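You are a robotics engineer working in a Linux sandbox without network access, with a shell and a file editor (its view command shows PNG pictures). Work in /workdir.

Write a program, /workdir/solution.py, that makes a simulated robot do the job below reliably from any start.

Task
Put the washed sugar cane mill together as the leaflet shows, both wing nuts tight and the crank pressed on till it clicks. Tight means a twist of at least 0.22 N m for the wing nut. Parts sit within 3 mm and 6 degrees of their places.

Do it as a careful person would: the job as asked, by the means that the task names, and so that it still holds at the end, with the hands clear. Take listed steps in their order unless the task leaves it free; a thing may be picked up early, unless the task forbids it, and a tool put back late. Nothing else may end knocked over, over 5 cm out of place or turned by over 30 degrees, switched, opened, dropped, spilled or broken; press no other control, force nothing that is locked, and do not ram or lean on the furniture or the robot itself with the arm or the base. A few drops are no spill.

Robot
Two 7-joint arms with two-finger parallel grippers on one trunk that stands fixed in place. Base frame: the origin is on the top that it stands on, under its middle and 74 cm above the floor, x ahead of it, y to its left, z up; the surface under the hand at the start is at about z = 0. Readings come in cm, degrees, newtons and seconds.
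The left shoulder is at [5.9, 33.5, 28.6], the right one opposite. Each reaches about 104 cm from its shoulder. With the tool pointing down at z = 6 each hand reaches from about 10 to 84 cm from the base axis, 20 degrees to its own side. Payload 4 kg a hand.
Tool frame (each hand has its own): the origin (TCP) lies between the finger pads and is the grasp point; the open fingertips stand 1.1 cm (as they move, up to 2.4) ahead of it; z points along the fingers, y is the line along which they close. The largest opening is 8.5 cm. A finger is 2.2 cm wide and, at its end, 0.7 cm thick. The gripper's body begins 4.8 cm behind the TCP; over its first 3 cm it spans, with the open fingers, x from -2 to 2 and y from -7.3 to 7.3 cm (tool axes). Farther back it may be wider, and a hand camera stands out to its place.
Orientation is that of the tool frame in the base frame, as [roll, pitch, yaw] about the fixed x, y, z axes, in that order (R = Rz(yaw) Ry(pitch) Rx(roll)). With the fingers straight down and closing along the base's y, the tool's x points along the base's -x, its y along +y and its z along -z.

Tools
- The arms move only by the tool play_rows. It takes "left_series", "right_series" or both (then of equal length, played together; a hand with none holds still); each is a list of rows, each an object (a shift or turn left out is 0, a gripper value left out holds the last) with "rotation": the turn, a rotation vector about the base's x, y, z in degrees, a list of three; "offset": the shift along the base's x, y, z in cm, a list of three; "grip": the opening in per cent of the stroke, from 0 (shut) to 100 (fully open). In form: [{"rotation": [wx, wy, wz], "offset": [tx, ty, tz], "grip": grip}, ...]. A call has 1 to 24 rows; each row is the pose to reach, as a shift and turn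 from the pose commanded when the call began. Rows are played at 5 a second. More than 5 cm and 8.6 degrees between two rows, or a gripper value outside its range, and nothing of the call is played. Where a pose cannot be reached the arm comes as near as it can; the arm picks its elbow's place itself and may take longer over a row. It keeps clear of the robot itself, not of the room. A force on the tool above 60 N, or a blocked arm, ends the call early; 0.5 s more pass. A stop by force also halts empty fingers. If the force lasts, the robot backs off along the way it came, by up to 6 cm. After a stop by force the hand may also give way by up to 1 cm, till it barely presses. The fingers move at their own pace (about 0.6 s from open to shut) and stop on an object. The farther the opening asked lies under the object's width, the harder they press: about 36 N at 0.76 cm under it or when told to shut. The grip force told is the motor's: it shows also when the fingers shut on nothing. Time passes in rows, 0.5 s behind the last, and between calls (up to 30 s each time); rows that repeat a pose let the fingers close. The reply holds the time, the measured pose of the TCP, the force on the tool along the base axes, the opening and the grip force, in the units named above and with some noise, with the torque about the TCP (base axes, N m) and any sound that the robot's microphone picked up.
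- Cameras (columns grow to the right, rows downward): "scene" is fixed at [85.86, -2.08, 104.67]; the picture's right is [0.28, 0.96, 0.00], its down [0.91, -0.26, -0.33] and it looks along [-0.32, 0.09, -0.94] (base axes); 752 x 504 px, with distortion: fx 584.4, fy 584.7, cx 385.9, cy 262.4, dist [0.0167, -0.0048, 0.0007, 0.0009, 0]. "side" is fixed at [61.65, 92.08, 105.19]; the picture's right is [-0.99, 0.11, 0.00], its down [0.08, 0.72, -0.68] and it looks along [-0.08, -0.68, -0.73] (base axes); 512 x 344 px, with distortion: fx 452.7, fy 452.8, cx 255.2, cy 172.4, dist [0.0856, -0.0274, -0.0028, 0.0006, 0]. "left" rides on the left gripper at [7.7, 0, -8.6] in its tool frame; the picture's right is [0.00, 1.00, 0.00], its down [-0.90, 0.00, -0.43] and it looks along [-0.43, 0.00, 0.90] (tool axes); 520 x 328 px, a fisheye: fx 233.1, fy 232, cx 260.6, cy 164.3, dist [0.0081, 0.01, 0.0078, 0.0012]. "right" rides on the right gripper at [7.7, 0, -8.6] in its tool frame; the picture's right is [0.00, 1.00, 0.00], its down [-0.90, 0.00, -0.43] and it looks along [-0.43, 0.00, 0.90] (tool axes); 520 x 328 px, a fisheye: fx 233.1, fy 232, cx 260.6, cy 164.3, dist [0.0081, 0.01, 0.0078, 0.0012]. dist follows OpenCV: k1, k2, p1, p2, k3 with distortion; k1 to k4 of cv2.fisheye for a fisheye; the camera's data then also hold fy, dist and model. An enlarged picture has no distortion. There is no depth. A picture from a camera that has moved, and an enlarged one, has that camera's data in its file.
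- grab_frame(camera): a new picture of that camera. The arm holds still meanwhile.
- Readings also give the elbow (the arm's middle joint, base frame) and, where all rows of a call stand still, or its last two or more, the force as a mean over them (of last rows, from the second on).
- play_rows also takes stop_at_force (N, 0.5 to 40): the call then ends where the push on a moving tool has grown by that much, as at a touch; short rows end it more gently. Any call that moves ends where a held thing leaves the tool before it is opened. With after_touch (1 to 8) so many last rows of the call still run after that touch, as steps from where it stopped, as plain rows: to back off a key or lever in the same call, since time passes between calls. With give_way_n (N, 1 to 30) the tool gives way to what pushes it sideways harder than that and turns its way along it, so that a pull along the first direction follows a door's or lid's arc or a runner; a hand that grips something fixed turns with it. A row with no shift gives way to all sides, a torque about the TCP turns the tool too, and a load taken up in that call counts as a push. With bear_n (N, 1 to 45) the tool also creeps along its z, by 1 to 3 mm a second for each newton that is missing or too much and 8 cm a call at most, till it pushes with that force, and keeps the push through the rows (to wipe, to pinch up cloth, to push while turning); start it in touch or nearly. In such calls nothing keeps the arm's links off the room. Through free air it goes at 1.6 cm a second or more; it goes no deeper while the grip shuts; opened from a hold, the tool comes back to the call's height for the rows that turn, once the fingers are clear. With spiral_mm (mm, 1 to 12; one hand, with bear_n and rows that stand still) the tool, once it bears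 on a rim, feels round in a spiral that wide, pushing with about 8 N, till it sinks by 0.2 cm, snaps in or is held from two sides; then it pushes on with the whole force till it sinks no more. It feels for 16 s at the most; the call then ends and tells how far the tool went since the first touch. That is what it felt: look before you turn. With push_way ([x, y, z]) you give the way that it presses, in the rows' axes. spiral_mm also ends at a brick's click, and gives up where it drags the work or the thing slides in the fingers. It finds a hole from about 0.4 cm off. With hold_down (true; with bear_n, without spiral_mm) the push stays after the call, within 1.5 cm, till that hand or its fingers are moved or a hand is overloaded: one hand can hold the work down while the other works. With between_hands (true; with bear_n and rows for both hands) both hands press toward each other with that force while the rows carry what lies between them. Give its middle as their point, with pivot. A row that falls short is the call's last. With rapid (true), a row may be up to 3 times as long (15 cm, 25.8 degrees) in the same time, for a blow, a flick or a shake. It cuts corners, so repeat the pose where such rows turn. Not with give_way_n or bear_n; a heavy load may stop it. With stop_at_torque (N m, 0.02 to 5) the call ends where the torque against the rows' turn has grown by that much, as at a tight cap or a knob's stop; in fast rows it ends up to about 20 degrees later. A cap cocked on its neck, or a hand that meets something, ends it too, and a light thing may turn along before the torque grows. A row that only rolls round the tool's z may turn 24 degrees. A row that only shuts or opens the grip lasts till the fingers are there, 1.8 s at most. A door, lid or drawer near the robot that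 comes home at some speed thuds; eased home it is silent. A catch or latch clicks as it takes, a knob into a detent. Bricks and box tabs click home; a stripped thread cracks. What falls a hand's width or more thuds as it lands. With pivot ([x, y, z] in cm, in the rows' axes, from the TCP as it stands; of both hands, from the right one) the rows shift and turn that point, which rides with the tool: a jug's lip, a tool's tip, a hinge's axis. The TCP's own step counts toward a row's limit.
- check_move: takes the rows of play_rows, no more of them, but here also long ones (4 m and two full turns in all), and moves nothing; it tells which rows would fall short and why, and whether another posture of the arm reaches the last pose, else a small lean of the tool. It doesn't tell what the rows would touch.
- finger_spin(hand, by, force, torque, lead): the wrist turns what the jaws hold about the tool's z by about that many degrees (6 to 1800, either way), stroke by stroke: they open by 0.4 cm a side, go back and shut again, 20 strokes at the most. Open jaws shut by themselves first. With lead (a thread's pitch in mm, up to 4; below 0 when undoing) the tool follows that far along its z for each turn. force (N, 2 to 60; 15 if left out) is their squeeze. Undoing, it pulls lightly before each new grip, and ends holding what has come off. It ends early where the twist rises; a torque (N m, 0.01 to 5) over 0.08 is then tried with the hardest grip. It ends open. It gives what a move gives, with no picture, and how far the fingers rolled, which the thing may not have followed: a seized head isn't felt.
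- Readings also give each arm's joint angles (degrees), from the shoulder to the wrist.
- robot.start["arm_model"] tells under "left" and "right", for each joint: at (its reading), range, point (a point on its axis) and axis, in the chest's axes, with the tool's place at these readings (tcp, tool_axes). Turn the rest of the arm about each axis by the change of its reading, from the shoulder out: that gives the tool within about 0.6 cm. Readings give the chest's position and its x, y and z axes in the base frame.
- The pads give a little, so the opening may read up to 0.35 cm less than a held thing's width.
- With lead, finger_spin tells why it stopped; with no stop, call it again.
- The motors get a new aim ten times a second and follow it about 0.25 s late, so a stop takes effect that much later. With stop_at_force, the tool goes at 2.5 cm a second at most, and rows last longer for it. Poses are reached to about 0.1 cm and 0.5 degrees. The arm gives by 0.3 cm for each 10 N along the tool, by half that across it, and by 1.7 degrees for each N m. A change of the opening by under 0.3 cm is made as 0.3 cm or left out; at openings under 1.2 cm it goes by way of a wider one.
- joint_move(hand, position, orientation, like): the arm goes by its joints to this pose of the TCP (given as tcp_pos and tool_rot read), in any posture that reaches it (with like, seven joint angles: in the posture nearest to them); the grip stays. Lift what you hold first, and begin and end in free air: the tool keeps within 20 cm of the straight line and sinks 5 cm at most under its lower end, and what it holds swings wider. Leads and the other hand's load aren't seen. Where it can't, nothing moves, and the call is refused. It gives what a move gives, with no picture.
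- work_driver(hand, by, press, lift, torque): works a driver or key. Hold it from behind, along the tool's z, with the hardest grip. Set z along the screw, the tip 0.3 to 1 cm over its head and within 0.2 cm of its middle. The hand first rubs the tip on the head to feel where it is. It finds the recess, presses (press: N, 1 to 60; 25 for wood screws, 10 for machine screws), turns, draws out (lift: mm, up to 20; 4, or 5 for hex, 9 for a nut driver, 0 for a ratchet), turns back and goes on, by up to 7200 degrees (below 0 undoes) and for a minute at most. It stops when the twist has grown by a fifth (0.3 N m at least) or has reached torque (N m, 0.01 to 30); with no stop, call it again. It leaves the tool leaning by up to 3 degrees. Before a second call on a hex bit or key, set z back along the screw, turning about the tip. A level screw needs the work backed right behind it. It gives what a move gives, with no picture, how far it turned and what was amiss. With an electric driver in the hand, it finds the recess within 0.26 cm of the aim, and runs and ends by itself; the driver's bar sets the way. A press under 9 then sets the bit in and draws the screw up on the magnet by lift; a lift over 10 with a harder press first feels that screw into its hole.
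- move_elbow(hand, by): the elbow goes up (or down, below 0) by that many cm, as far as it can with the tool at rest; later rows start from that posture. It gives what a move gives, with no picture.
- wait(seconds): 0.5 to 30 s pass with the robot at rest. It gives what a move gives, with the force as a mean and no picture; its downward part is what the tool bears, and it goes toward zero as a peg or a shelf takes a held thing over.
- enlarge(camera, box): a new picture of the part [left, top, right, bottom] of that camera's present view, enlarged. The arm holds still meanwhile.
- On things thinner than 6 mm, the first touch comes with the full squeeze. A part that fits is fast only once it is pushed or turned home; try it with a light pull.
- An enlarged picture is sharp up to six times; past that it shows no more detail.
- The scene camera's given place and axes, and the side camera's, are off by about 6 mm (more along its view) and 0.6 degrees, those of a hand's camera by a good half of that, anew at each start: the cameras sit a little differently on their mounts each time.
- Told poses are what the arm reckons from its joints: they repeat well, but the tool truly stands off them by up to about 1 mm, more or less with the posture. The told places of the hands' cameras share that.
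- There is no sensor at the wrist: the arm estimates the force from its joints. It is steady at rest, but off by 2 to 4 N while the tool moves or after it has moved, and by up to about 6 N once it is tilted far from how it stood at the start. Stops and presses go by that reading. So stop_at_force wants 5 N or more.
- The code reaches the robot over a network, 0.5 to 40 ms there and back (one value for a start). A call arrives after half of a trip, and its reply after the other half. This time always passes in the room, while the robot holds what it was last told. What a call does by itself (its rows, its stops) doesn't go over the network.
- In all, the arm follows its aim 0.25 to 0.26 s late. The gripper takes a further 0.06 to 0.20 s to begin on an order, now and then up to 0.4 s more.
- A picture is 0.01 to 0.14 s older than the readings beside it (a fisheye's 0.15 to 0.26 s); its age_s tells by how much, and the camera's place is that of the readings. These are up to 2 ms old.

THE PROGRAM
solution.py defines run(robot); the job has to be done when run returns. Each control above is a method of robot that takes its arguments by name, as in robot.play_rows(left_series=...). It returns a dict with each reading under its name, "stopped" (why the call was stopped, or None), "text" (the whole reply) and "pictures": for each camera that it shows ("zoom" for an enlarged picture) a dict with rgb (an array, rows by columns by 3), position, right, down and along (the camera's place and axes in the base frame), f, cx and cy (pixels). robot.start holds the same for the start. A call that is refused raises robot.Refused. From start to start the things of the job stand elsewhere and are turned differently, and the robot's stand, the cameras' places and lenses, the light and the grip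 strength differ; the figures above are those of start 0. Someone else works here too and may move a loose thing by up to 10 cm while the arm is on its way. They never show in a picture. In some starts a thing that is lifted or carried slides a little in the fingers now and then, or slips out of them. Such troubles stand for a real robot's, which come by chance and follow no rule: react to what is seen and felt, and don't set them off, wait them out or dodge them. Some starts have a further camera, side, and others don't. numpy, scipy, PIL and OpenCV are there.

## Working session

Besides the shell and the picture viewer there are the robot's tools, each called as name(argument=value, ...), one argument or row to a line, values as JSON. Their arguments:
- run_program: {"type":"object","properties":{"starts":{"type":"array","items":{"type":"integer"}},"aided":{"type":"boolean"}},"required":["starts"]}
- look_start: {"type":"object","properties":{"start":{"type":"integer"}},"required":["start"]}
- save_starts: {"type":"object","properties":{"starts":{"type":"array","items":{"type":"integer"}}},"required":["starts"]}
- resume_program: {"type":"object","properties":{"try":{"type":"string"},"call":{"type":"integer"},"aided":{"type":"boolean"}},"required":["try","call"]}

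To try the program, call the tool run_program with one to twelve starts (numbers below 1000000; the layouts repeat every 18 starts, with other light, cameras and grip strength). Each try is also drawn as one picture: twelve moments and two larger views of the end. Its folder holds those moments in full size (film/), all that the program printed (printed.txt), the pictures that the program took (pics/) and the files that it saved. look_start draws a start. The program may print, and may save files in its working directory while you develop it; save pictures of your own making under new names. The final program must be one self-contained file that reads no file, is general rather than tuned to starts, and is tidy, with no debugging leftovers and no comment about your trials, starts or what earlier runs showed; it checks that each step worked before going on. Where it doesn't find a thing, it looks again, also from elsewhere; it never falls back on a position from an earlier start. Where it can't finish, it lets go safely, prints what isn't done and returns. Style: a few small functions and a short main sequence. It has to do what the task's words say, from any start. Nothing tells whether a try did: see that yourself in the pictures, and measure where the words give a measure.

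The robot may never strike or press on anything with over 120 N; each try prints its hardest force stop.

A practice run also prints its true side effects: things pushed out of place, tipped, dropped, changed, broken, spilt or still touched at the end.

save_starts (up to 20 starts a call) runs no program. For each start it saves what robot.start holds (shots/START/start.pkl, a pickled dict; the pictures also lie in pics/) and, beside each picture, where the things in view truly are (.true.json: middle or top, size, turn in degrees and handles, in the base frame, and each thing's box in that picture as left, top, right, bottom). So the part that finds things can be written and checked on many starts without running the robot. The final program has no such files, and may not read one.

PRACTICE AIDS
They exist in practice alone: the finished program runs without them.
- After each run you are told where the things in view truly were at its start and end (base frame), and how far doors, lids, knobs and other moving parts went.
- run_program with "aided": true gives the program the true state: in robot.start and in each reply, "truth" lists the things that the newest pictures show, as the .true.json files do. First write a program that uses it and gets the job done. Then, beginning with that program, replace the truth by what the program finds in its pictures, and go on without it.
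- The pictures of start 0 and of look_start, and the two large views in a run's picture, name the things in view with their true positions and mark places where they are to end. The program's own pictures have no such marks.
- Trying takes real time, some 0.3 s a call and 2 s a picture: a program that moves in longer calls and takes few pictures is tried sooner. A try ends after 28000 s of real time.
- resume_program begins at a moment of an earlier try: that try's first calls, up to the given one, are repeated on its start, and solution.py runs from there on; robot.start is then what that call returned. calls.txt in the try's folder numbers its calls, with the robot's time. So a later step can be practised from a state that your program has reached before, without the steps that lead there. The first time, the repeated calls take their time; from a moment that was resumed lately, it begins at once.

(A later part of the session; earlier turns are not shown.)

```bash
cd /workdir && cat src/f_plans.py src/g_handling.py
```

```text
# ---------------------------------------------------------------- ways to hold and to carry the parts

STAND_OFF = 4.5
Carry = collections.namedtuple('Carry', 'cost grip start end onward', defaults=[None])


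class Grip:
    """The tool's pose in a part's own axes, the part's width there, and whether it can be fitted so.

    The open fingers are wider than the part by spare; told to shut so far, they may miss its width by play.
    The fingertips aim deeper by press, so as to graze the table.
    """

    def __init__(self, pose, width, final=False, cost=0, spare=1.2, play=0.35, press=0.0, shut=0.0):
        self.pose, self.width, self.final, self.cost, self.play = pose, width, final, cost, play
        self.opening, self.press, self.shut = min(8.4, width + spare), press, shut

    def fits(self, width):
        """Whether fingers that have shut to this width hold the part."""
        return width > self.shut + EMPTY and abs(width + 0.1 - self.width) < self.play


def grips(point, closing, approach, width, bite, leans=(0,), final=False, cost=0, **more):
    """Grips whose fingertips reach by bite past a point. They lean about the line of closing, best by the first lean."""
    return [Grip(axes(point, side * closing, apply(turn(closing * lean), approach)) @ shift(z=bite - fingertip(width)),
                 width, final, cost + abs(lean - leans[0]), **more) for lean in leans for side in SIDES]


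LEANS = (0, 12, -12, 25, -25)
GRIPS = {
    PAN: grips((0, -7.45, 2.2), Y, -Z, 0.3, 1.15, (0,), True) + grips((0, -7.45, 2.2), Y, -Z, 0.3, 0.9, LEANS, True, 10)
    + grips((0, 7.45, 2.2), Y, -Z, 0.3, 1.2, LEANS) + grips((0, -7.45, 2.2), Y, -Z, 0.3, 1.2, LEANS)
    + grips((4.05, 0, 2.2), X, -Z, 0.3, 1.2, LEANS) + grips((-4.05, 0, 2.2), X, -Z, 0.3, 1.2, LEANS),
    SIEVE: grips((0, 0, 4.2), Y, -Z, 0.3, 1.4, LEANS, True) + grips((0, 0, 1.9), X, -Y, 7.4, 0.13, press=0.3, shut=6.9),
    LOWER: grips((0, 0, 0), Y, -Z, 3.9, 0.9, LEANS, True),
    DRIVE: grips((0.3, 0, 0), Y, -Z, 3.95, 0.9, LEANS, True),
    BLOCK: grips((0, 0, 1.6), X, -Z, 1.8, 1.0, (0,), True) + grips((0, 0, 1.6), X, -Z, 1.8, 1.5, LEANS)
    + grips((0, 0, 0), Y, -X, 2.38, 0.0, (-45, -30, -60)) + grips((0, 0, 0), X, -Y, 1.8, 0.0, (45, 30, 60)),
    PLATE: grips((0, 0, 0.4), Y, -Z, 5.6, 0.8, LEANS, True) + grips((5.2, 0, -0.95), X, Z, 1.6, 0.1, (30, 45))
    + grips((4.8, 2.8, 0.4), Z, -Y, 0.8, 1.7, (0,)) + grips((-4.8, 2.8, 0.4), Z, -Y, 0.8, 1.7, (0,)),
    NUT: grips((0, 0, 2.2), Y, -Z, 0.35, 0.8, (0,), True) + grips((0, 0, 1.1), Z, -Y, 2.15, 0.65, LEANS, play=0.7),
    CRANK: grips((1.61, 0, -2.8), X, -Y, 0.82, 0.5, (0, -15), True, spare=0.6)
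    + grips((1.61, 0, -2.8), X, Y, 0.82, 0.65, (0, 15), True)
    + grips((4.8, 0, -7.5), Z, Y, 2.6, 0.5, (45, 30, 60, 0, -30)) + grips((4.8, 0, -7.5), Z, -Y, 2.6, 0.5, (-45, -30, -60, 0, 30)),
}
# A lying nut is held by its wing tips and tipped about the rim of its hub, to a slant from which it settles upright.
WING_TIPS = grips((0, -0.76, 1.5), X, -Y, 3.55, 0, press=0.15, shut=3.15)
TIPPING = [shift(y=-0.76) @ turn(X * -angle) @ shift(y=0.76) for angle in range(0, 61, 6)]


def pinches(thing):
    """Rough grips, good only for moving the thing to a better place. Those are best that catch its widest points well."""
    pose, found = thing.kind.level(thing.pose), []
    along = axes(thing.middle, pose[:3, np.abs(pose[2, :3]).argmin()], -Z)
    for yaw, lean, lift in itertools.product(range(0, 360, 15), (0, 15, -15, 30, -30), (0.05, 0.45, 0.9)):
        tool = along @ turn(Z * yaw) @ turn(Y * lean)
        tool = shift(z=thing.corners[:, 2].min() + lift + 1.1 * abs(tool[2, 0]) - tool[2, 3]) @ tool
        points = apply(inv(tool) @ thing.pose, thing.shape.skin)
        caught, near = (points[(np.abs(points[:, 0]) < 1.1 + more) & (points[:, 2] < more), 1] for more in (-0.2, 0.3))
        if len(caught) and 0.2 < np.ptp(near) < 7.5:
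            width = np.ptp(near)
            tool = tool @ shift(0, (near.min() + near.max()) / 2, -fingertip(width))
            cost = 30 * width + 100 * (width - np.ptp(caught) + lift) + abs(lean)
            found.append(Grip(inv(pose) @ tool, width, False, cost, 1.5, 2.0))
    return found


def awkwardness(bench, arm, thing, pose, grip, least_room=0.1):
    """What it costs the arm to hold the thing at this pose with this grip; inf if it can't."""
    tool = pose @ grip.pose
    back, lean = tool @ shift(z=-STAND_OFF), tilt_of(tool[:3, 2], -Z)
    if lean > 91 or min(arm.slack(tool), arm.slack(back), arm.slack(shift(z=5) @ tool)) < 3:
        return np.inf
    if any(np.all(np.array(gap(tool @ turn(Z * flip), miss)) < (0.5, 8)) for miss in bench.misses for flip in (0, 180)):
        return np.inf
    boards = bench.all_of(*BOARDS)
    floors, others = [(board.shape, board.pose) for board in boards], bench.placed(thing, *boards)
    hands = [gripper(tool, grip.width), gripper(tool, grip.opening), gripper(back, grip.opening)]
    if any(min(lowest(*piece) for piece in hand) < -0.2 or clearance(hand, floors, 0.0) < -0.2 for hand in hands[:2]):
        return np.inf
    room = min(clearance(hand + arm.body(tool, 0)[:2], others + bench.fixtures[:1], 1.5) for hand in hands)
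    posture = arm.posture(tool)
    strain = max(0, 25 - arm.slack(tool)) + 0.05 * abs(posture[5]) + 0.1 * abs(posture[3])
    return np.inf if room < least_room else grip.cost + 0.5 * lean + strain + 15 / room


def ways(bench, arm, thing, among, *poses):
    """For each of these grips that is possible at one of the poses, its least cost and the pose that gives it."""
    variants = [variant for pose in poses for variant in thing.kind.variants(pose)]
    costs = {grip: min(((awkwardness(bench, arm, thing, variant, grip), variant) for variant in variants),
                       key=lambda pair: pair[0]) for grip in among}
    return {grip: pair for grip, pair in costs.items() if pair[0] < np.inf}


def cheapest(carries):
    return min([Carry(np.inf, None, None, None), *carries], key=lambda carry: carry.cost)


def best_carry(first, second, more=0.0):
    """The cheapest carry with a grip that two sets of ways share; more is added to its cost."""
    return cheapest(Carry(first[grip][0] + second[grip][0] + more, grip, first[grip][1], second[grip][1])
                    for grip in first if grip in second)


def tipping(start, end):
    """The poses of a lying nut that is turned on the spot and then tipped to its end pose."""
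    turned = end @ inv(TIPPING[-1])
    return between(start, turned, 1, 8)[:-1] + [turned @ step for step in TIPPING]


def tippings(bench, arm, thing, pose, yaws=(0,), least_room=0.8):
    """The carries with which the arm can stand up a nut that lies at this pose on a level place, far from the edge."""
    if thing.kind is not NUT or abs(pose[2, 2]) > 0.1 or bench.from_edge(pose[:3, 3]) < 9:
        return
    lying = axes(pose[:3, 3], Z, pose[:3, 2])
    if np.ptp([bench.level(point) for point in around(apply(lying, [-Z, 2 * Z]), 0.8 + least_room)]) > 0:
        return
    for grip, yaw in itertools.product(WING_TIPS, yaws):
        end = lying @ turn(Y * yaw) @ TIPPING[-1]
        way = tipping(lying, end)[::-1]
        if (end @ grip.pose)[2, 0] > 0 and all(arm.slack(step @ grip.pose) > 3 for step in way):
            cost = max(awkwardness(bench, arm, thing, step, grip, least_room) for step in (*way[::4], lying))
            yield Carry(cost + 0.1 * abs(yaw), grip, lying, end)


def free_spots(bench, thing, giver, taker, size=1):
    """Places on the table or on a board that one arm reaches and where the other works easily, the best first.

    They are bare as far around as the thing reaches, times size.
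    """
    heights = np.full((400, 400), -1.0, np.float32)
    solids = [np.c_[bench.table, np.zeros(len(bench.table))]]
    solids += [apply(pose, solid) for shape, pose in bench.placed(thing) + bench.fixtures for solid in shape.solids]
    for solid in sorted(solids, key=lambda corners: corners[:, 2].max()):
        cv2.fillConvexPoly(heights, cv2.convexHull((solid[:, 1::-1] * 2 + 200).round().astype(np.int32)), solid[:, 2].max())
    room = sum(cv2.distanceTransform(np.uint8(np.abs(heights - level) < 0.1), cv2.DIST_L2, 5) for level in (0, BOARD_TOP)) / 2
    places = np.dstack([*(np.indices(heights.shape) - 200) / 2, heights])
    reach = {hand: np.linalg.norm((places - hand.shoulder)[..., :2], axis=2) for hand in bench.arms}
    inside = cv2.distanceTransform(np.uint8(heights >= 0), cv2.DIST_L2, 5) / 2
    merits = (6 * np.minimum(room - thing.shape.radius, 6) + 2 * np.minimum(inside, 22) - np.abs(reach[taker] - 48)
              - np.maximum(reach[giver] - 64, 0) - (1 if thing.kind is NUT else 0.3) * np.linalg.norm(places - thing.middle, axis=2))
    merits[(room < size * thing.shape.radius + 1) | (places[..., 0] < 15) | (np.minimum(*reach.values()) < 27)
           | (reach[taker] > 70) | (reach[giver] > 80)] = -np.inf
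    spots = []
    while len(spots) < (12 if thing.kind is NUT else 4) and merits.max() > -np.inf:
        spots.append(places.reshape(-1, 3)[merits.argmax()])
        merits[np.linalg.norm(places - spots[-1], axis=2) < 8] = -np.inf
    return spots


def handovers(bench, giver, thing, holds, fits):
    """The carries of a flat part that is held the wrong way to where the other hand can take it the right way.

    A sieve can't be stood on the table, so it has to go on from there to one of that hand's fits.
    """
    taker, wrong = bench.other(giver), [grip for grip in holds if not grip.final and thing.kind in (SIEVE, PLATE)]
    spots = [spot for spot in table_spots(bench, 10, (48, 0), 20) if wrong and bench.from_edge(spot) > 10
             and clearance([(thing.shape, shift(*spot))], [(FRAME.shape, bench.frame.pose)]) == 3]
    for spot, yaw, slant in itertools.product(spots, range(0, 360, 30), (75, 50)):
        pose = shift(*spot + 22 * Z) @ turn(Z * yaw) @ turn(X * slant)
        first = best_carry(holds, ways(bench, giver, thing, wrong, pose))
        takes = ways(bench, taker, thing, [grip for grip in GRIPS[thing.kind] if grip.final and first.grip], pose)
        onward = best_carry(takes, fits if thing.kind is SIEVE else takes)
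        if onward.grip and all(clearance(giver.body(first.end @ first.grip.pose, first.grip.opening),
                                         taker.body(onward.start @ onward.grip.pose @ shift(z=-back), onward.grip.opening), 6)
                               >= 0.8 + back / 5 for back in range(0, 21, 5)):
            yield first._replace(cost=first.cost + onward.cost + gap(pose, thing.pose)[0], onward=onward)


def plan(bench, thing, goals, fitters):
    """(arm, carry, whether it is the last) for the first of the fewest carries that get the thing to a goal,
    by a fitter, or that get a lying nut upright."""
    kind = thing.kind
    arms = bench.nearest_first(thing.middle)
    takes = {arm: ways(bench, arm, thing, GRIPS[kind], thing.pose) for arm in arms}
    fits = {arm: ways(bench, arm, thing, [grip for grip in GRIPS[kind] if grip.final and arm in fitters], *goals)
            for arm in arms}

    def last_carry(arm, pose, holds, *freedom):
        return cheapest([best_carry(holds, fits[arm]), *tippings(bench, arm, thing, pose, *freedom)])

    @functools.lru_cache(None)
    def stopovers(fitter, spot):
        """The thing's poses at a spot, and what it costs to get on from each in one carry, in two and at all."""
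        poses = [shift(*spot) @ turn(Z * yaw) @ rest for rest in kind.stands for yaw in range(0, 360, 30)]
        stops = [ways(bench, fitter, thing, GRIPS[kind], pose) for pose in poses]
        one = [last_carry(fitter, pose, stop).cost for pose, stop in zip(poses, stops)]
        two = [min(best_carry(stop, other, more).cost for other, more in zip(stops, one)) for stop in stops]
        return poses, one, two, [0] * len(poses)

    for arm in arms:
        carry = cheapest([last_carry(arm, thing.pose, takes[arm], range(-160, 161, 20), 0.3),
                          *handovers(bench, arm, thing, takes[arm], fits[bench.other(arm)])])
        if carry.grip:
            return arm, carry, True
    for (further, rough), arm, fitter in itertools.product(((1, False), (2, False), (2, True), (3, False)), arms,
                                                           [arm for arm in arms if fits[arm]]):
        if rough:
            more = ways(bench, arm, thing, pinches(thing), thing.pose)
            takes[arm].update(sorted(more.items(), key=lambda item: item[1][0])[:16])
        spots = [stopovers(fitter, tuple(spot)) for spot in free_spots(bench, thing, arm, fitter) if takes[arm]]
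        carry = cheapest(best_carry(takes[arm], ways(bench, arm, thing, takes[arm], pose), more + 8 * rank)
                         for rank, stops in enumerate(spots) for pose, more in zip(stops[0], stops[further]) if more < np.inf)
        if carry.grip:
            return arm, carry, False
    bench.misses.clear()
    raise Trouble(f'no hand has a grip for the {kind.name}')
# ---------------------------------------------------------------- looking at a part, taking it and setting it down

ON_TABLE, OVER_MILL = 1.1, 16.5


def inspect(bench, thing, spot):
    """Looks closely for the thing at a spot; from two sides, unless it clearly rests as usual. Returns the pictures."""
    size, middle, pictures = thing.shape.radius, np.r_[spot[:2], bench.level(spot) + 1.5], []
    for leans in (FROM_ABOVE, ASLANT):
        pictures.append(view(bench, middle, 19 + 0.8 * size, leans).look(middle + (size + 2) * CUBE * [1, 1, 0]))
        seen = sightings(bench, pictures, thing.kind, [middle * [1, 1, 0]], 3, thing)
        if not seen or seen[0][1] > 0.66:
            break
    if not seen or seen[0][0] < 1.3:
        raise Trouble(f'the {thing.kind.name} is not there')
    thing.pose = seen[0][2]
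    return pictures


def guesses(bench, thing):
    """Spots where the thing may be: where it was, then what wide views show near there, from afar and all over."""
    def shown(picture, spots, cell):
        return [thing.kind.middle(pose) for merit, _, pose in sightings(bench, [picture], thing.kind, spots, cell, thing)[:1]
                if merit > 1.0]

    def near(spot):
        try:
            return shown(view(bench, spot * [1, 1, 0], 30).look(), table_spots(bench, 7, spot, 14), 4.5)
        except Trouble:
            return []

    if thing.pose is not NOWHERE:
        yield thing.middle
        yield from near(thing.middle)
    for arm in bench.arms:
        park(bench, arm)
    yield from shown(scene_picture(bench), table_spots(bench, 16), 10)
    for spot in (*(board.middle for board in bench.all_of(*BOARDS)), *table_spots(bench, 26, reach=55)):
        yield from near(spot)


def locate(bench, thing):
    """Finds a loose thing exactly. Returns close pictures of it."""
    for spot in guesses(bench, thing):
        with contextlib.suppress(Trouble):
            return inspect(bench, thing, spot)
    thing.pose = NOWHERE
    raise Trouble(f'the {thing.kind.name} is not to be seen')


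def grasp(bench, arm, thing, pose, grip, pictures=()):
    """Shuts the fingers on the thing, which has about this pose; the pictures show it from elsewhere.

    Returns by how much the thing is rolled from the pose that the grip is made for.
    """
    arm.set_width(grip.opening)
    go(bench, arm, pose @ grip.pose @ shift(z=-STAND_OFF))
    pictures = [*pictures, arm.look(around(thing.corners, 0.7))]
    level, screens = thing.kind.level(thing.pose), bench.placed(thing)
    rough = max((at_rest(pictures, thing.kind, start, screens, 0.6) for start in (thing.pose, level @ inv(thing.pose) @ level)),
                key=lambda result: result[1])[0]
    thing.pose, share = at_rest(pictures[-1:], thing.kind, rough, screens, 0.15)
    if share < 0.35:
        raise Trouble(f'the {thing.kind.name} has moved')
    tool = thing.kind.nearest(thing.pose, pose) @ grip.pose
    tool = shift(z=max(0, bench.level(tool[:3, 3]) - 0.05 - lowest(*gripper(tool, grip.width)[0])) - grip.press) @ tool
    arm.slide(tool @ shift(z=-STAND_OFF))
    arm.slide(tool, stop_at_force=7)
    arrived = gap(arm.pose, tool)[0] < 0.35
    if arrived:
        arm.set_width(grip.shut)
    if not arrived or not grip.fits(arm.width):
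        bench.misses.append(tool)
        arm.set_width(grip.opening)
        arm.slide(tool @ shift(z=-STAND_OFF))
        raise Trouble(f'the {thing.kind.name} is not between the fingers' if arrived else 'something is in the way')
    rolled = inv(thing.kind.level(thing.pose)) @ thing.pose
    arm.hold(thing, grip, inv(grip.pose) @ rolled)
    return rolled


def lift(bench, arm):
    """Lifts the held thing off what it stands on, or out of the mill."""
    pose = arm.pose @ arm.in_hand
    rise = (OVER_MILL - lowest(arm.held.shape, pose)) * bench.over_mill(arm.held.kind.middle(pose))
    arm.slide(shift(z=max(rise, 3)) @ arm.pose, 1.0)


def take(bench, arm, thing, carry, pictures):
    """Picks the thing up. Returns the pose that it will have at the end of the carry."""
    rolled = grasp(bench, arm, thing, carry.start, carry.grip, pictures)
    if carry.grip.final:
        see_gripped(bench, arm, arm.look(around(thing.corners, 0.5)))
    lift(bench, arm)
    return carry.end @ rolled


def fit_held(bench, arm, picture, spread, doubt, angle=0):
    """Like refine, for the held thing: it moves between the pads, from a start that is turned there by angle."""
    thing, tool = arm.held, arm.pose
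    pads = axes(apply(tool, (0, 0, fingertip(arm.width) - 0.7)), tool[:3, 1], Z - tool[:3, 1] * tool[2, 1])
    start = moved(thing.shape, tool @ arm.bias @ arm.in_hand, np.r_[0, 0, 0, Y * angle], pads)
    level, down, swing = spread
    return refine([picture], thing.shape, start, [level, 0.03, down, 0.2, swing, 0.2], bench.placed(), doubt, pads)


def see_gripped(bench, arm, picture):
    """Learns how the thing sits in the fingers while it still stands at a known height, and so by how much it
    looks farther from the camera than it is."""
    thing = arm.held
    seen, share = fit_held(bench, arm, picture, (0.4, 0.4, 0.2), 0.6)
    if share < 0.25:
        raise Trouble(f'the {thing.kind.name} sits askew in the fingers')
    sight = thing.kind.middle(seen) - picture.pose[:3, 3]
    arm.bias = shift(*sight @ arm.pose[:3, :3] * (thing.kind.middle(seen) - thing.middle)[2] / min(sight[2], -5))
    arm.in_hand = inv(arm.pose @ arm.bias) @ seen


def see_held(bench, arm, picture):
    """Corrects where the held thing sits in the fingers. The more it would have slid, the clearer that has to show."""
    fits = [fit_held(bench, arm, picture, spread, doubt)
            for spread, doubt in (((0.02, 0.02, 0.2), 0.6), ((0.02, 0.5, 2), 1.2), ((0.5, 0.5, 8), 1.2))]
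    if max(share for _, share in fits) < 0.45:
        fits += [fit_held(bench, arm, picture, (0.5, 0.5, 8), 1.2, angle) for angle in range(-75, 76, 10)]
    seen, share = fits[np.argmax([share - (0, 0.03, 0.15)[min(k, 2)] for k, (_, share) in enumerate(fits)])]
    arm.in_hand = inv(arm.pose @ arm.bias) @ seen
    arm.held.pose = arm.pose @ arm.in_hand
    if share < 0.25:
        raise Trouble(f'the {arm.held.kind.name} sits askew in the fingers')


def bring(arm, pose):
    """The pose of the tool that puts the held thing at this pose."""
    return pose @ inv(arm.in_hand)


def let_go(bench, arm):
    """Opens the fingers, if they hold anything, and draws them back."""
    if arm.held:
        arm.held.pose, arm.held = arm.pose @ arm.in_hand, None
        bench.set_frame(bench.frame.pose)
        arm.set_width(max(arm.grip.opening, arm.width + 0.6))
        arm.slide(arm.pose @ shift(z=-STAND_OFF), 1.5)


def set_down(bench, arm, pose):
    """Stands the held thing on the table."""
    go(bench, arm, bring(arm, shift(z=2.0) @ pose))
    if not arm.slide(bring(arm, shift(z=0.4) @ pose), 0.4, stop_at_force=6):
        arm.slide(bring(arm, shift(z=-0.1) @ pose), 0.1, stop_at_force=6)
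    let_go(bench, arm)


def stand_up(bench, arm, nut, carry, pictures):
    """Tips a lying nut up in its place. The hold on its wing tips is poor, so it stays low."""
    grasp(bench, arm, nut, carry.start, carry.grip, pictures)
    lying = shift(z=bench.level(nut.middle)) @ grounded(nut.shape, NUT.nearest(nut.pose, carry.start))
    way = [step @ inv(lying) @ arm.pose for step in tipping(lying, lying @ inv(carry.start) @ carry.end)]
    arm.follow([shift(z=0.35) @ pose for pose in (arm.pose, *way[:-1])] + [shift(z=0.12) @ way[-1]])
    let_go(bench, arm)


def hand_over(bench, giver, pose, carry):
    """Holds the thing out at this pose, and takes it with the other hand for that carry. Returns that arm."""
    taker, thing, grip = bench.other(giver), giver.held, carry.grip
    go(bench, giver, bring(giver, pose))
    tool = giver.pose @ shift(z=-0.1) @ giver.in_hand @ inv(pose) @ carry.start @ grip.pose
    taker.set_width(grip.opening)
    travel(bench, taker, tool @ shift(z=-STAND_OFF))
    if not taker.slide(tool, stop_at_force=7):
        taker.set_width(grip.shut)
    if not grip.fits(taker.width):
        taker.set_width(grip.opening)
        taker.slide(tool @ shift(z=-STAND_OFF))
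        raise Trouble(f'the {thing.kind.name} does not pass from hand to hand')
    giver.held = None
    taker.hold(thing, grip, inv(grip.pose))
    giver.set_width(giver.grip.opening)
    giver.slide(giver.pose @ shift(z=-STAND_OFF), 1.5)
    return taker


def put_aside(bench, arm):
    """Stands the held thing on the place of the table that it came from or, failing that, on a bare one."""
    thing, kind = arm.held, arm.held.kind
    rolled = inv(kind.level(arm.taken_from)) @ arm.taken_from
    grip = Grip(rolled @ inv(arm.in_hand), arm.width)
    hanging = DOWN @ inv(grip.pose)
    hanging = shift(z=-min(lowest(thing.shape, hanging), lowest(*gripper(DOWN, arm.width)[0]))) @ hanging

    def places(rests, size):
        poses = [shift(*spot) @ turn(Z * yaw) @ rest for spot in free_spots(bench, thing, arm, arm, size)
                 for yaw in range(0, 360, 30) for rest in rests]
        return [pose for pose in poses if clearance([(thing.shape, shift(z=0.3) @ pose)], bench.placed(), 0.2) >= 0.2]

    back = [kind.level(arm.taken_from)] if lowest(thing.shape, arm.taken_from) < ON_TABLE else []
    for poses in (back, places(kind.stands, 1), places(kind.stands, 0.5), places([hanging], 0.5)):
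        costs = [awkwardness(bench, arm, thing, pose, grip) for pose in poses]
        if min(costs, default=np.inf) < np.inf:
            return set_down(bench, arm, poses[np.argmin(costs)] @ rolled)
    raise Trouble(f'there is no place for the {kind.name}')
```

```bash
cd /workdir && cat src/h_steps.py src/i_main.py; cat build.py; cat dev_tail.py
```

```text
# ---------------------------------------------------------------- fitting the parts

# The places of the parts in the frame's axes, in the leaflet's order; a nut's is where its thread begins.
SEATS = {PAN: [shift(0, PAN_Y, 1.4)], SIEVE: [shift(0, PAN_Y - 3.5, 1.8)], LOWER: [shift(0, AXIS_Y, 6.35)],
         BLOCK: [shift(side * POST_X, AXIS_Y, 8.45) for side in SIDES], DRIVE: [shift(0, AXIS_Y, 10.55)],
         PLATE: [shift(0, AXIS_Y, 13.0)], NUT: [shift(*stud, 14.4) for stud in STUDS],
         CRANK: [shift(7.17, AXIS_Y, 10.55)]}
# The turns at its seat among which a part may be put in.
TURNS = {NUT: [Z * angle for angle in range(0, 180, 10)], CRANK: [X * angle for angle in (90, 105, -45, -30, -60)]}
# The heights over its seat at which a part is lined up anew; it is lowered to the last one.
HEIGHTS = {PAN: (12.5, 1.3, 0), SIEVE: (2.6, 0), LOWER: (8.0, 0), BLOCK: (6.6, 4.2), DRIVE: (3.8, 0), PLATE: (2.7, 0),
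           NUT: (1.3, 0), CRANK: (0,)}
NUT_HOME = 13.8
TIGHT = 0.45


def see_frame(bench, arm, picture):
    """Corrects the frame's pose from a picture of the hand's camera."""
    frame = bench.frame
    screens = bench.placed(frame) + arm.body(arm.pose, arm.width)[4:]
    pose, share = refine([picture], frame.shape, flat(frame.pose), [0.2, 0.2, 0.05, 0.1, 0.1, 0.4], screens, 0.8)
    if share > 0.3:
        bench.set_frame(pose)
    elif len(picture.edges(frame.shape, frame.pose, screens)[0]) > 100:
        bench.frame_moved = True
        raise Trouble('the frame is not where it was')


def come_over(bench, arm, place):
    """Carries the held part over a place in the frame's axes, high enough to clear the mill."""
    tool = bring(arm, bench.frame.pose @ place)
    rise = OVER_MILL - min(lowest(*piece) for piece in arm.body(tool, arm.width))
    while rise > 1 and arm.slack(shift(z=rise) @ tool) < 3:
        rise -= 1
    go(bench, arm, shift(z=max(rise, 1)) @ tool)


def line_up(bench, arm, place):
    """Brings the held part to a place in the frame's axes, by sight of both."""
    thing = arm.held
    for _ in range(3):
        thing.pose = arm.pose @ arm.in_hand
        corners = np.vstack([thing.corners, apply(bench.frame.pose @ shift(z=-2) @ place, thing.shape.corners)])
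        picture = arm.look(around(corners, 0.5 + 3 / thing.shape.radius))
        see_frame(bench, arm, picture)
        see_held(bench, arm, picture)
        goal = bring(arm, bench.frame.pose @ place)
        miss = gap(arm.pose, goal)
        if arm.slack(goal) < 0 or clearance(gripper(goal, arm.width), bench.placed(), 0.1) < 0:
            raise Trouble(f'the {thing.kind.name} has slid too far in the fingers')
        arm.slide(goal, 1.5)
        if miss[0] < 0.15 and miss[1] < 1.0:
            return


def ease_in(arm, goal, way, short):
    """Moves the held part along way to the tool's goal, feeling round for the opening if it stops too far short."""
    arm.slide(goal, 0.5, stop_at_force=7)
    if (goal - arm.pose)[:3, 3] @ way > short:
        arm.slide(shift(*way * -0.2) @ arm.pose)
        arm.play([arm.pose] * 3, bear_n=6, spiral_mm=4, push_way=way.tolist())
    if (goal - arm.pose)[:3, 3] @ way > short:
        raise Trouble(f'the {arm.held.kind.name} does not go in')


def seen_in(bench, thing, seats, picture):
    """The seat among these in which the picture shows the part, or None."""
    places = [bench.frame.pose @ seat for seat in seats]
    fits = [refine([picture], thing.shape, place, [0.3, 0.3, 0.8, 3, 3, 3], bench.placed(thing), 1.5) for place in places]
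    (pose, share), seat, place = max(zip(fits, seats, places), key=lambda option: option[0][1])
    return seat if share > 0.45 and np.linalg.norm(thing.kind.middle(pose) - thing.kind.middle(place)) < 0.5 else None


def lower_in(bench, arm, seat):
    """Lowers the held part into its seat and lets go. Tells whether it is then seen to sit there."""
    thing, heights = arm.held, HEIGHTS[arm.held.kind]
    come_over(bench, arm, shift(z=heights[0]) @ seat)
    for here, there in zip(heights, heights[1:]):
        line_up(bench, arm, shift(z=here) @ seat)
        ease_in(arm, bring(arm, bench.frame.pose @ shift(z=there - 0.1) @ seat), -Z, 0.5)
    let_go(bench, arm)
    picture = arm.look(around(apply(bench.frame.pose @ seat, thing.shape.corners), 1.0))
    thing.seat, thing.pose = seen_in(bench, thing, [seat], picture), bench.frame.pose @ seat
    return thing.seat is not None


def hold_mill(bench, arm):
    """Steadies the mill by its top plate, as far from the other arm as it can."""
    plate = bench.all_of(PLATE)[0]
    options = [(pose, grip) for pose in PLATE.variants(plate.pose) for x in (0, 1, 2)
               for grip in grips((x, 0, 0.4), Y, -Z, 5.6, 0.8, (0, 12, 24, 34, 44))]
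    costs = [awkwardness(bench, arm, plate, pose, grip) - 40 * bench.room(arm, pose @ grip.pose, grip.opening, 3, *bench.things)
             for pose, grip in options]
    (pose, grip), cost = options[np.argmin(costs)], min(costs)
    tool = pose @ grip.pose
    if cost == np.inf:
        raise Trouble('no hand can hold the mill')
    arm.set_width(grip.opening)
    travel(bench, arm, tool @ shift(z=-STAND_OFF))
    arm.slide(tool, stop_at_force=7)
    arm.set_width(0)
    arm.hold(plate, grip, inv(grip.pose))
    if not grip.fits(arm.width):
        raise Trouble('the top plate is not between the fingers')


def bear(arm, way, force):
    """Pushes along way with that force. Returns how far the tool went."""
    start = arm.pose
    arm.play([start] * 10, bear_n=force, push_way=way.tolist())
    return (arm.pose - start)[:3, 3] @ way


def press_on(bench, arm, seat):
    """Presses the held crank onto the shaft till it clicks, while the other hand holds the mill."""
    come_over(bench, arm, shift(x=3.4) @ seat)
    line_up(bench, arm, shift(x=3.4) @ seat)
    hold_mill(bench, bench.other(arm))
    line_up(bench, arm, shift(x=2.7) @ seat)
    inward, arm.heard = -bench.frame.pose[:3, 0], ''
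    ease_in(arm, bring(arm, bench.frame.pose @ shift(x=0.25) @ seat), inward, 0.8)
    for force in (30, 42):
        if 'snap' not in arm.heard:
            bear(arm, inward, force)
    bear(arm, inward, 1)
    if 'snap' not in arm.heard and bear(arm, -inward, 10) > 1.5:
        raise Trouble('the crank does not click on')
    arm.held.seat = SEATS[CRANK][0]
    for hand in (arm, bench.other(arm)):
        let_go(bench, hand)


def twist(arm):
    """The torque with which the held thing resists a turn about the tool's z."""
    return -arm.reading('wrist_torque') @ arm.pose[:3, 2]


def is_tight(arm):
    """Turns the nut on by small steps from a slack start. Tells whether it resists with the torque wanted."""
    slack = twist(arm)
    for _ in range(5):
        arm.play([arm.pose @ turn(Z * 3)] * 3)
        if twist(arm) - slack > TIGHT:
            return True
    return False


def tighten(bench, nut):
    """Turns a nut down its stud, half a turn to a grip, till it is tight."""
    grip = GRIPS[NUT][0]
    cost, arm, pose = min(((awkwardness(bench, arm, nut, pose, grip), arm, pose)
                           for arm in bench.arms for pose in NUT.variants(nut.pose)), key=lambda option: option[0])
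    if cost == np.inf:
        raise Trouble('no hand can turn the wing nut')
    grasp(bench, arm, nut, pose, grip)
    place = nut.seat[:3, 3].copy()
    for _ in range(24):
        angles = np.linspace(0, min(180, 90 - arm.posture(arm.pose)[5]), 24)[1:]
        stopped = angles[0] > 0 and arm.play([arm.pose @ turn(Z * angle) for angle in angles], stop_at_torque=0.4)
        tight = stopped and is_tight(arm)
        place[2] = NUT_HOME if tight else max(place[2] - 0.04, NUT_HOME + 0.1)
        nut.seat = axes(place, (inv(bench.frame.pose) @ arm.pose @ arm.in_hand)[:3, 1], Z)
        if tight:
            let_go(bench, arm)
            if seen_in(bench, nut, [nut.seat], arm.look(around(nut.corners, 1.0))) is None:
                raise Trouble('the wing nut is stuck before it is down')
            return
        if arm.posture(arm.pose)[5] > 45:
            arm.set_width(4.6)
            arm.play([arm.pose @ turn(Z * -12 * k) for k in range(1, 16)], rapid=True)
            arm.raise_elbow()
            arm.slide(bring(arm, bench.frame.pose @ nut.seat @ turn(Z * 180)))
            arm.set_width(0)
    raise Trouble('the wing nut does not get tight')


def free_seats(bench, kind):
    """The places in the frame's axes that a part of this kind may still take, with all the turns allowed there."""
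    taken = [other.seat for other in bench.all_of(kind) if other.seat is not None]
    return [seat @ turn(rotvec) for seat in SEATS[kind] for rotvec in TURNS.get(kind, [UPRIGHT])
            if all(gap(seat, other)[0] > 2 for other in taken)]


def find_on_mill(bench, thing):
    """Looks for a part in its nearest free seat, or askew over it. Returns close pictures of it, or None."""
    seats = free_seats(bench, thing.kind)
    nearest = min(seats, key=lambda seat: gap(bench.frame.pose @ seat, thing.pose)[0])
    place = bench.frame.pose @ nearest
    middle, corners = thing.kind.middle(place), around(apply(place, thing.shape.corners), 2)
    pictures = [view(bench, middle, 24).look(corners)]
    thing.seat = seen_in(bench, thing, [seat for seat in seats if gap(seat, nearest)[0] < 1], pictures[0])
    bench.set_frame(bench.frame.pose)
    if thing.seat is not None:
        return pictures
    pictures.append(view(bench, middle, 24, ASLANT).look(corners))
    starts = [shift(z=rise) @ place @ moved(thing.shape, np.eye(4), np.r_[0, 0, 0, tilt])
              for rise in (1, 2.5, 4.5) for tilt in (UPRIGHT, X * 25, X * -25, Y * 20, Y * -20)]
    pose, share = max((leaning(pictures, thing.kind, start, bench.placed(thing), 1.0) for start in starts),
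                      key=lambda result: result[1])
    thing.pose = pose if share > 0.5 else grounded(thing.shape, thing.pose)
    return pictures if share > 0.5 else None


def fit_part(bench, thing):
    """Carries a part to a free seat, by way of the table where it needs another grip."""
    kind, above = thing.kind, shift(z=HEIGHTS[thing.kind][-1])
    fitters = [arm for arm in bench.arms if kind is not CRANK or arm.outward * bench.frame.pose[1, 0] >= 0]
    for _ in range(8):
        fallen = thing.pose is NOWHERE or bench.over_mill(thing.middle)
        pictures = fallen and find_on_mill(bench, thing) or locate(bench, thing)
        if thing.seat is not None:
            return
        goals = [bench.frame.pose @ above @ seat for seat in free_seats(bench, kind)]
        arm, carry, final = plan(bench, thing, goals, fitters)
        if carry.grip in WING_TIPS:
            stand_up(bench, arm, thing, carry, pictures)
            continue
        end = take(bench, arm, thing, carry, pictures)
        if carry.onward:
            arm, end = hand_over(bench, arm, end, carry.onward), carry.onward.end
        seat = inv(bench.frame.pose @ above) @ end
        if kind is not SIEVE and lowest(thing.shape, arm.taken_from) > ON_TABLE:
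            put_aside(bench, arm)
        elif not final:
            set_down(bench, arm, end)
        elif kind is CRANK:
            return press_on(bench, arm, seat)
        elif lower_in(bench, arm, seat):
            return
    raise Trouble(f'the {kind.name} does not come to sit in its place')
# ---------------------------------------------------------------- the job

def set_in_order(bench):
    """Lets go of the mill, puts loose parts that the hands hold aside, and finds the frame if it has moved."""
    loose = [arm for arm in bench.arms if arm.held and arm.held.seat is None]
    for arm in loose:
        arm.call('wait', seconds=0.5)
        if bench.other(arm).held:
            arm.slide(shift(*3 * bench.frame.pose[:3, 0]) @ arm.pose, 0.5)
        lift(bench, arm)
    for arm in bench.arms:
        if arm not in loose:
            let_go(bench, arm)
    for arm in loose:
        put_aside(bench, arm)
    if bench.frame_moved:
        find_frame(bench)


def attempt(bench, tries, step, *arguments):
    """Does a step, setting things in order and trying again when it goes wrong."""
    for _ in range(tries):
        try:
            set_in_order(bench)
            return step(bench, *arguments)
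        except (Trouble, bench.robot.Refused) as trouble:
            print(f'{step.__name__}: {trouble}')
    raise Trouble(f'{step.__name__} has failed {tries} times')


def withdraw(bench, arm):
    """Takes the hand clear. What it can't put aside, it lowers till it touches and leaves there."""
    try:
        attempt(bench, 2, park, arm)
    except Trouble:
        with contextlib.suppress(Trouble, bench.robot.Refused):
            if arm.held:
                arm.slide(shift(z=-arm.pose[2, 3]) @ arm.pose, 0.5, stop_at_force=6)
                let_go(bench, arm)
            arm.slide(raised(arm.pose, 30), stop_at_force=10)


def run(robot):
    bench = Bench(robot)
    to_do = [(step, kind, k) for kind, seats in SEATS.items() for k in range(len(seats))
             for step in ((fit_part, tighten) if kind is NUT else (fit_part,))]
    try:
        for doubtful in attempt(bench, 3, survey):
            attempt(bench, 2, locate, doubtful)
        while to_do:
            step, kind, k = to_do[0]
            attempt(bench, 10, step, bench.all_of(kind)[k])
            to_do.pop(0)
        print('The mill is put together: both wing nuts are tight and the crank has clicked on.')
    except Trouble as trouble:
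        print(f'Stopped, as {trouble}. Not done:', ', '.join(f'{step.__name__} ({kind.name})' for step, kind, _ in to_do))
    for arm in bench.arms:
        withdraw(bench, arm)
"""build.py final | build.py dev MAIN.py [checkpoint.pkl]"""
import glob,sys,base64,zlib
src='\n\n'.join(open(f).read().rstrip('\n')+'\n' for f in sorted(glob.glob('/workdir/src/[a-z]_*.py')))
if sys.argv[1]=='dev':
    src+=open('/workdir/dev_tail.py').read()+open('/workdir/dev_watch.py').read()
    src+='\nBLOB = %r\n'%(base64.b64encode(zlib.compress(open(sys.argv[3],'rb').read())) if len(sys.argv)>3 else None)
    src+=open(sys.argv[2]).read()
    src+='''
def run(robot):
    robot = DEV['robot'] = Proxy(robot)
    bench = restore(robot, BLOB) if BLOB else Bench(robot)
    DEV['bench'] = bench
    try: dev_main(bench)
    except Exception as e: traceback.print_exc(file=_LOG); print(repr(e)); 'last' in DEV and say(show_last('crash'))
    checkpoint(DEV['bench'], 'end'); say('cpu', time.process_time())
'''
open('/workdir/solution.py','w').write(src); compile(src,'solution.py','exec'); print(len(src.split('\n')),'lines')


# ================================================================ DEV HARNESS
import pickle, time, sys, io, os, base64, traceback, zlib
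DEV = dict(n=0, fig=0, t0=time.time(), truth={})
_G = globals()
import types
sys.modules['sol'] = _m = types.ModuleType('sol')
for _n in ('Bench', 'Arm', 'Thing', 'Grip'):
    if _n in _G: _G[_n].__module__ = 'sol'; setattr(_m, _n, _G[_n])
_LOG = open('log.txt', 'w') if __name__ != 'offline' else sys.stdout
class _P(pickle.Pickler):
    def persistent_id(self, o):
        if isinstance(o, Kind): return ('kind', [k for k, v in _G.items() if v is o][0])
        if isinstance(o, Shape):
            for k, v in _G.items():
                if v is o: return ('shape', k)
                if isinstance(v, Kind) and v.shape is o: return ('kshape', k)
            return ('fingers', round(float(o.solids[1][:, 1].min() * 2), 1))
        if isinstance(o, Proxy): return ('robot', '')
        if isinstance(o, Picture): return ('pic', (o.data, o.mount, o.screens))
class _U(pickle.Unpickler):
    def persistent_load(self, p):
        t, k = p
        if t in ('kind', 'shape'): return _G[k]
        if t == 'kshape': return _G[k].shape
        if t == 'fingers': return fingers_shape(k)
        if t == 'pic': return Picture(*k)
        return DEV.get('robot')
    def find_class(self, m, n):
        return _G[n] if n in ('Bench', 'Arm', 'Thing', 'Grip') else super().find_class(m, n)
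def dumps(o):
    b = io.BytesIO(); _P(b).dump(o); return b.getvalue()
def loads(b): return _U(io.BytesIO(b)).load()
def say(*a): print(f"[{DEV['n']} {time.time()-DEV['t0']:.0f}s]", *a, file=_LOG, flush=True)
def six(p): return np.r_[p[:3, 3].round(2), rotvec_of(p).round(1)].tolist()
class Proxy:
    def __init__(self, robot):
        self.r, self.start, self.Refused = robot, robot.start, robot.Refused
        self.note(robot.start)
    def note(self, r):
        for t in r.get('truth') or []: DEV['truth'].setdefault(t['name'], {})[tuple(t['centre'])] = (DEV['n'], t)
    def __getattr__(self, name):
        def f(**k):
            try: r = getattr(self.r, name)(**k)
            except self.Refused as e:
                say('REFUSED', name, e); raise
            DEV['n'] += 1; self.note(r)
            extra = [l for l in r['text'].split('\n') if l and not l.startswith(('left_', 'right_', 'left joints', 'right joints', 'time_s', 'chest', 'truth', 'hardest press', 'stops so far'))] if name not in ('enlarge', 'grab_frame') else []
            if r['stopped'] or extra: say('   ', name, ' '.join(extra).replace('the force on the tool changed by as much as was asked; the commanded pose now lies on the row\'s line, as far along as the tool got', 'FORCE')[:600])
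            return r
        return f
def dev_overlay(pic, items):
    im = np.ascontiguousarray(pic.data['rgb'].copy())
    for shape, pose, screens in items:
        for p in pic.edges(shape, pose, screens)[1]:
            u, v = p.round().astype(int); im[v, u] = (255, 0, 0)
    return im
def dev_save(tag, ims):
    DEV['fig'] += 1
    cv2.imwrite(f"d{DEV['n']:04d}_{DEV['fig']:03d}_{tag}.jpg", np.hstack(ims)[..., ::-1], [cv2.IMWRITE_JPEG_QUALITY, 92])
def dev_truth(thing):
    names = [n for n in DEV['truth'] if thing.kind.name.split()[-1] in n and thing.kind.name.split()[0] in n]
    c = [v for n in names for v in DEV['truth'][n].values()]
    if not c: return ''
    n, t = min(c, key=lambda v: np.linalg.norm(thing.middle - v[1]['centre']))
    return f"err {(thing.middle - t['centre']).round(2).tolist()} yaw {np.degrees(np.arctan2(thing.pose[1,0],thing.pose[0,0])):.1f}/{t['yaw']} tilt {tilt_of(thing.pose[:3,2],Z):.1f}/{t['tilt']} (call {n})"
def checkpoint(bench, tag):
    open(f"ck_{DEV['n']:04d}_{tag}.pkl", 'wb').write(dumps((bench, {k: v for k, v in bench.robot.start.items()}, DEV['n'])))
    say('CHECKPOINT', tag)
def restore(robot, blob):
    DEV['robot'] = robot
    now = robot.start
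    bench, start, DEV['n'] = loads(zlib.decompress(base64.b64decode(blob)))
    robot.start = start
    bench.left.readings.update({k: v for k, v in now.items() if k.startswith(('left_', 'right_'))})
    return bench
def watch(name, after=None, before=None):
    if name not in _G: return
    f = _G[name]
    def g(*a, **k):
        if before: before(*a, **k)
        r = f(*a, **k)
        if after: after(r, *a, **k)
        return r
    g.__name__ = name
    _G[name] = g
```

```bash
cd /workdir && cat dev_watch.py m_all.py sum.sh lg.sh; ls -d runs/047* 2>/dev/null || ls -d */047* 
```

```text
watch('calibrate', lambda r, bench, arm: say('calibrated', arm.side, six(arm.mount), dev_truth(bench.frame)))
_fit = fit
def fit(scene, spread, reaches, start=0.0):
    r = _fit(scene, spread, reaches, start)
    DEV['last'] = (scene, r)
    return r
def show_last(tag):
    scene, (numbers, shares) = DEV['last']
    ims = {}
    for pic, cam, shape, pose, screens in scene(numbers):
        ims.setdefault(id(pic), (pic, []))[1].append((shape, pic.pose @ inv(cam) @ pose, screens))
    ims = [dev_overlay(*v) for v in ims.values()]
    h = max(i.shape[0] for i in ims)
    dev_save(tag, [np.pad(i, ((0, h - i.shape[0]), (0, 0), (0, 0))) for i in ims])
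    return np.round(shares, 2).tolist()
watch('calibrate', lambda r, bench, arm: say('   shares', show_last('cal')))
watch('sightings', lambda r, bench, picture, kind, *a: say('sightings', kind.name, [(round(float(m), 2), round(float(s), 2)) for m, s, p in r], dev_truth(Thing(kind, r[0][2])) if r else ''))
def _added(r, bench, picture, kind, *a):
    t = bench.things[-1]
    if kind is SIEVE:
        say('final', [(t.kind.name, dev_truth(t)) for t in bench.things])
        dev_save('survey', [cv2.resize(dev_overlay(picture, [(t.shape, t.pose, []) for t in bench.things]), None, fx=1, fy=1)])
watch('add_best', _added)
watch('add_leaflet', lambda r, bench, p: say('leaflet', dev_truth(bench.things[-1])))
def _refined(r, pictures, shape, pose, spread, screens, doubt, pivot=None):
    caller = sys._getframe(2).f_code.co_name
    if caller in ('at_rest', 'leaning'): caller = sys._getframe(3).f_code.co_name
    if caller == '<listcomp>': caller = 'sits'
    if caller == '<genexpr>': caller = sys._getframe(3).f_code.co_name.replace('see_', '')
    if caller == 'fit_held': return
    if caller in ('sightings', 'calibrate', 'add_leaflet', 'find_on_mill') or sys._getframe(4).f_code.co_name == 'find_on_mill' and caller != 'seen_in': return
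    name = [v.name for v in _G.values() if isinstance(v, Kind) and v.shape is shape]
    pv = shift(*apply(pose, shape.centre)) if pivot is None else pivot
    d = six(inv(pv) @ r[0] @ inv(pose) @ pv)
    ims = [dev_overlay(p, [(shape, r[0], screens)]) for p in pictures]
    dev_save(caller, ims)
    kind = [v for v in _G.values() if isinstance(v, Kind) and v.shape is shape]
    say('  ', caller, name, 'moved', d, 'share', round(r[1], 2), 'fig', DEV['fig'], dev_truth(Thing(kind[0], r[0])) if kind and shape is not FRAME.shape else '')
    open(f"f{DEV['fig']:03d}.pkl", 'wb').write(dumps((pictures, shape, pose, spread, screens, doubt, pivot, r)))
watch('refine', _refined)
watch('inspect', lambda r, bench, thing, spot: r and dev_save('inspect', [dev_overlay(p, [(thing.shape, thing.pose, [])]) for p in r]))
watch('plan', lambda r, bench, thing, goal, fitters: say('plan', thing.kind.name, r[0].side, 'grip', 99 if r[1].grip in WING_TIPS else (GRIPS[thing.kind]+[r[1].grip]).index(r[1].grip), 'final', r[2], 'pick', r[0].posture(r[1].start @ r[1].grip.pose).round().tolist(), 'put', r[0].posture(r[1].end @ r[1].grip.pose).round().tolist(), six(r[1].end)[:3]))
watch('take', lambda r, bench, arm, thing, carry, first: say('taken', thing.kind.name, 'width', arm.width, 'force', arm.reading('gripper_force'), arm.reading('wrist_force').tolist(), 'in hand', six(arm.in_hand @ carry.grip.pose)))
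_sw = Arm.set_width
def _set_width(self, w):
    _sw(self, w)
    if w in (0, 3.15, 6.9) and sys._getframe(1).f_code.co_name != 'tighten': say('   shut to', self.width, self.reading('wrist_force').tolist())
Arm.set_width = _set_width
watch('let_go', before=lambda bench, arm: arm.held and say('let go at', six(inv(DEV['bench'].frame.pose) @ arm.pose @ arm.in_hand), 'z', round((arm.pose @ arm.in_hand)[2, 3], 2), 'force', arm.reading('wrist_force').tolist()))
def dev_elbow(arm): return round(float(np.linalg.norm(arm.reading('elbow') - arm.links(arm.posture(arm.pose))[1][:3, 3])), 1)
def dev_state(arm, tag): say(tag, six(inv(DEV['bench'].frame.pose) @ arm.pose @ arm.in_hand), 'F', arm.reading('wrist_force').tolist(), 'T', arm.reading('wrist_torque').tolist(), 'w', arm.width, 'roll', arm.posture(arm.pose).round()[5], 'elbow', dev_elbow(arm), arm.readings['time_s'])
watch('seen_in', lambda r, bench, thing, seat, pic: r is not None or say('PRINT NOT SITTING', thing.kind.name))
watch('is_tight', lambda r, arm: dev_state(arm, f'tight {r}'), lambda arm: dev_state(arm, 'stopped'))

def print(*a, **k): say('PRINT', *a) if 'file' not in k else __import__('builtins').print(*a, **k)
watch('bear', lambda r, arm, way, force: dev_state(arm, f'bear {force} went {r:.2f}'))
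watch('hold_mill', lambda r, bench, arm: say('holder', arm.posture(arm.pose).round().tolist(), arm.reading('wrist_force').tolist()))
watch('add_best', lambda r, bench, picture, kind: say('merit', kind.name, round(float(r), 2)))
_cnt = {}
watch('fit_part', lambda r, bench, thing: checkpoint(bench, thing.kind.name.split()[-1]))
watch('tighten', lambda r, bench, thing: checkpoint(bench, 'tight'))
watch('survey', lambda r, bench: checkpoint(bench, 'survey'))

watch('stand_up', lambda r, bench, arm, nut, *a: dev_state(arm, 'stood up'))
def dev_true(thing, where):
    names = [n for n in DEV['truth'] if thing.kind.name.split()[-1] in n and thing.kind.name.split()[0] in n]
    c = [v for n in names for v in DEV['truth'][n].values() if v[0] == DEV['n']]
    return min(c, key=lambda v: np.linalg.norm(where - v[1]['centre']))[1] if c else None
def _heldwatch(f):
  def g(bench, arm, picture):
    thing, before = arm.held, arm.in_hand
    t = dev_true(thing, thing.kind.middle(arm.pose @ before))
    try: f(bench, arm, picture)
    finally:
        dev_save('held', [dev_overlay(picture, [(thing.shape, arm.pose @ arm.bias @ arm.in_hand, bench.placed())])])
        open(f"h{DEV['fig']:03d}.pkl", 'wb').write(dumps((picture, thing.kind, arm.pose, before, arm.width, bench.placed(), t, (), DEV.get('takes', 0))))
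        d = inv(arm.pose)[:3, :3] @ (thing.kind.middle(arm.pose @ arm.in_hand) - t['centre']) if t else np.zeros(3)
        say('   held', thing.kind.name, 'moved', six(arm.in_hand @ inv(before))[3:], (thing.kind.middle(arm.in_hand) - thing.kind.middle(before)).round(2).tolist(), 'fig', DEV['fig'], 'toolerr', d.round(2).tolist(), 'bias', round(arm.bias[2, 3], 2), dev_truth(thing))
  return g
see_held, see_gripped = _heldwatch(see_held), _heldwatch(see_gripped)
def _track(name):
    for arm in (DEV['bench'].arms if 'bench' in DEV else []):
        key = 'track' + arm.side
        if not arm.held or arm.held.seat is not None: DEV.pop(key, 0); continue
        t = dev_true(arm.held, arm.held.kind.middle(arm.pose @ arm.in_hand))
        if t:
            c = apply(inv(arm.pose), t['centre'])
            if key in DEV and np.linalg.norm(c - DEV[key]) > 0.2:
                say('SLIDE', arm.held.kind.name, (c - DEV[key]).round(2).tolist(), 'down in tool', (-arm.pose[2, :3]).round(1).tolist(), 'at', arm.pose[:3, 3].round().tolist(), t['yaw'], t['tilt'], sys._getframe(4).f_code.co_name); DEV[key] = c
            DEV.setdefault(key, c)
_call = Arm.call
def _c(self, control, **k):
    r = _call(self, control, **k); _track(control)
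    e = dev_elbow(self)
    if e > 15 and control == 'play_rows' and DEV['n'] > 3: say('ELBOW', self.side, e, sys._getframe(4).f_code.co_name, self.posture(self.pose).round().tolist(), self.reading('elbow').round().tolist())
    return r
Arm.call = _c
watch('take', before=lambda *a: DEV.update(takes=DEV.get('takes', 0) + 1))

watch('hand_over', lambda r, bench, giver, pose, carry: say('PRINT handed over at', pose[:3, 3].round().tolist(), r.width, r.reading('wrist_force').tolist()))

watch('find_on_mill', lambda r, bench, thing: (say('PRINT on mill', thing.kind.name, bool(r), thing.seat is not None, dev_truth(thing)), r and dev_save('onmill', [dev_overlay(p, [(thing.shape, thing.pose, [])]) for p in r])))
_run = run
def dev_main(bench):
    if not BLOB:
        init = Bench.__init__
        def keep(self, robot): init(self, robot); DEV['bench'] = self
        Bench.__init__ = keep
        return _run(bench.robot)
    for kind in SEATS:
        for thing in bench.all_of(kind):
            if thing.seat is None: attempt(bench, 5, fit_part, thing)
            if kind is NUT and thing.seat[2, 3] > NUT_HOME + 0.01: attempt(bench, 2, tighten, thing)
    for arm in bench.arms:
        attempt(bench, 2, park, arm)
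    say('ALL DONE')
#!/bin/bash
for d in runs/$1_start*; do echo "== ${d#runs/} $(tail -1 $d/calls.txt | cut -d' ' -f1-3) elbow>15: $(grep -c ELBOW $d/log.txt) max $(grep ELBOW $d/log.txt | awk '{print $5}' | sort -n | tail -1)"; grep "PRINT\|Traceback\|Error\|REFUSED\|leant" $d/log.txt | sed 's/, /,/g; s/PRINT //; s/ [0-9]*s\]/]/' | cut -c1-${2:-110} | head -${3:-14}; done
#!/bin/bash
grep -v "final \[\|^ *[~^]*$" runs/$1*/log.txt | sed 's/, /,/g' | cut -c1-${2:-220}
runs/047_start120
runs/047_start121
runs/047_start122
```

look_start(
  start=122,
)

```text
time_s: 0.0
left_tcp_pos: [47.89, 25.59, 26.4]
left_tool_rot: [-180.0, 0.0, 179.9]
left_wrist_force: [0.0, 0.0, 0.0]
left_wrist_torque: [0.0, 0.0, 0.0]
left_gripper_width: 8.52
left_gripper_force: 0.1
left_joint angles: [-20.6, 24.1, -44.1, 91.5, 17.4, 71.5, 153.5]
left_elbow: [21.51, 39.59, 67.2]
right_tcp_pos: [44.79, -10.21, 28.33]
right_tool_rot: [180.0, -0.1, -180.0]
right_wrist_force: [0.0, 0.0, 0.0]
right_wrist_torque: [0.0, 0.0, 0.0]
right_gripper_width: 8.52
right_gripper_force: 0.0
right_joint angles: [9.3, 23.8, -31.3, 84.5, 12.5, 75.2, 138.3]
right_elbow: [22.6, -30.92, 67.2]
chest position: [-0.02, 0.01, 28.56]
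chest axes: [[1.0, -0.0004, 0.0], [0.0004, 1.0, 0.0], [0.0, 0.0, 1.0]]
pictures: runs/048_start122/pics/000_scene.png, runs/048_start122/pics/000_right.png, runs/048_start122/pics/000_left.png, runs/048_start122/pics/000_side.png
```

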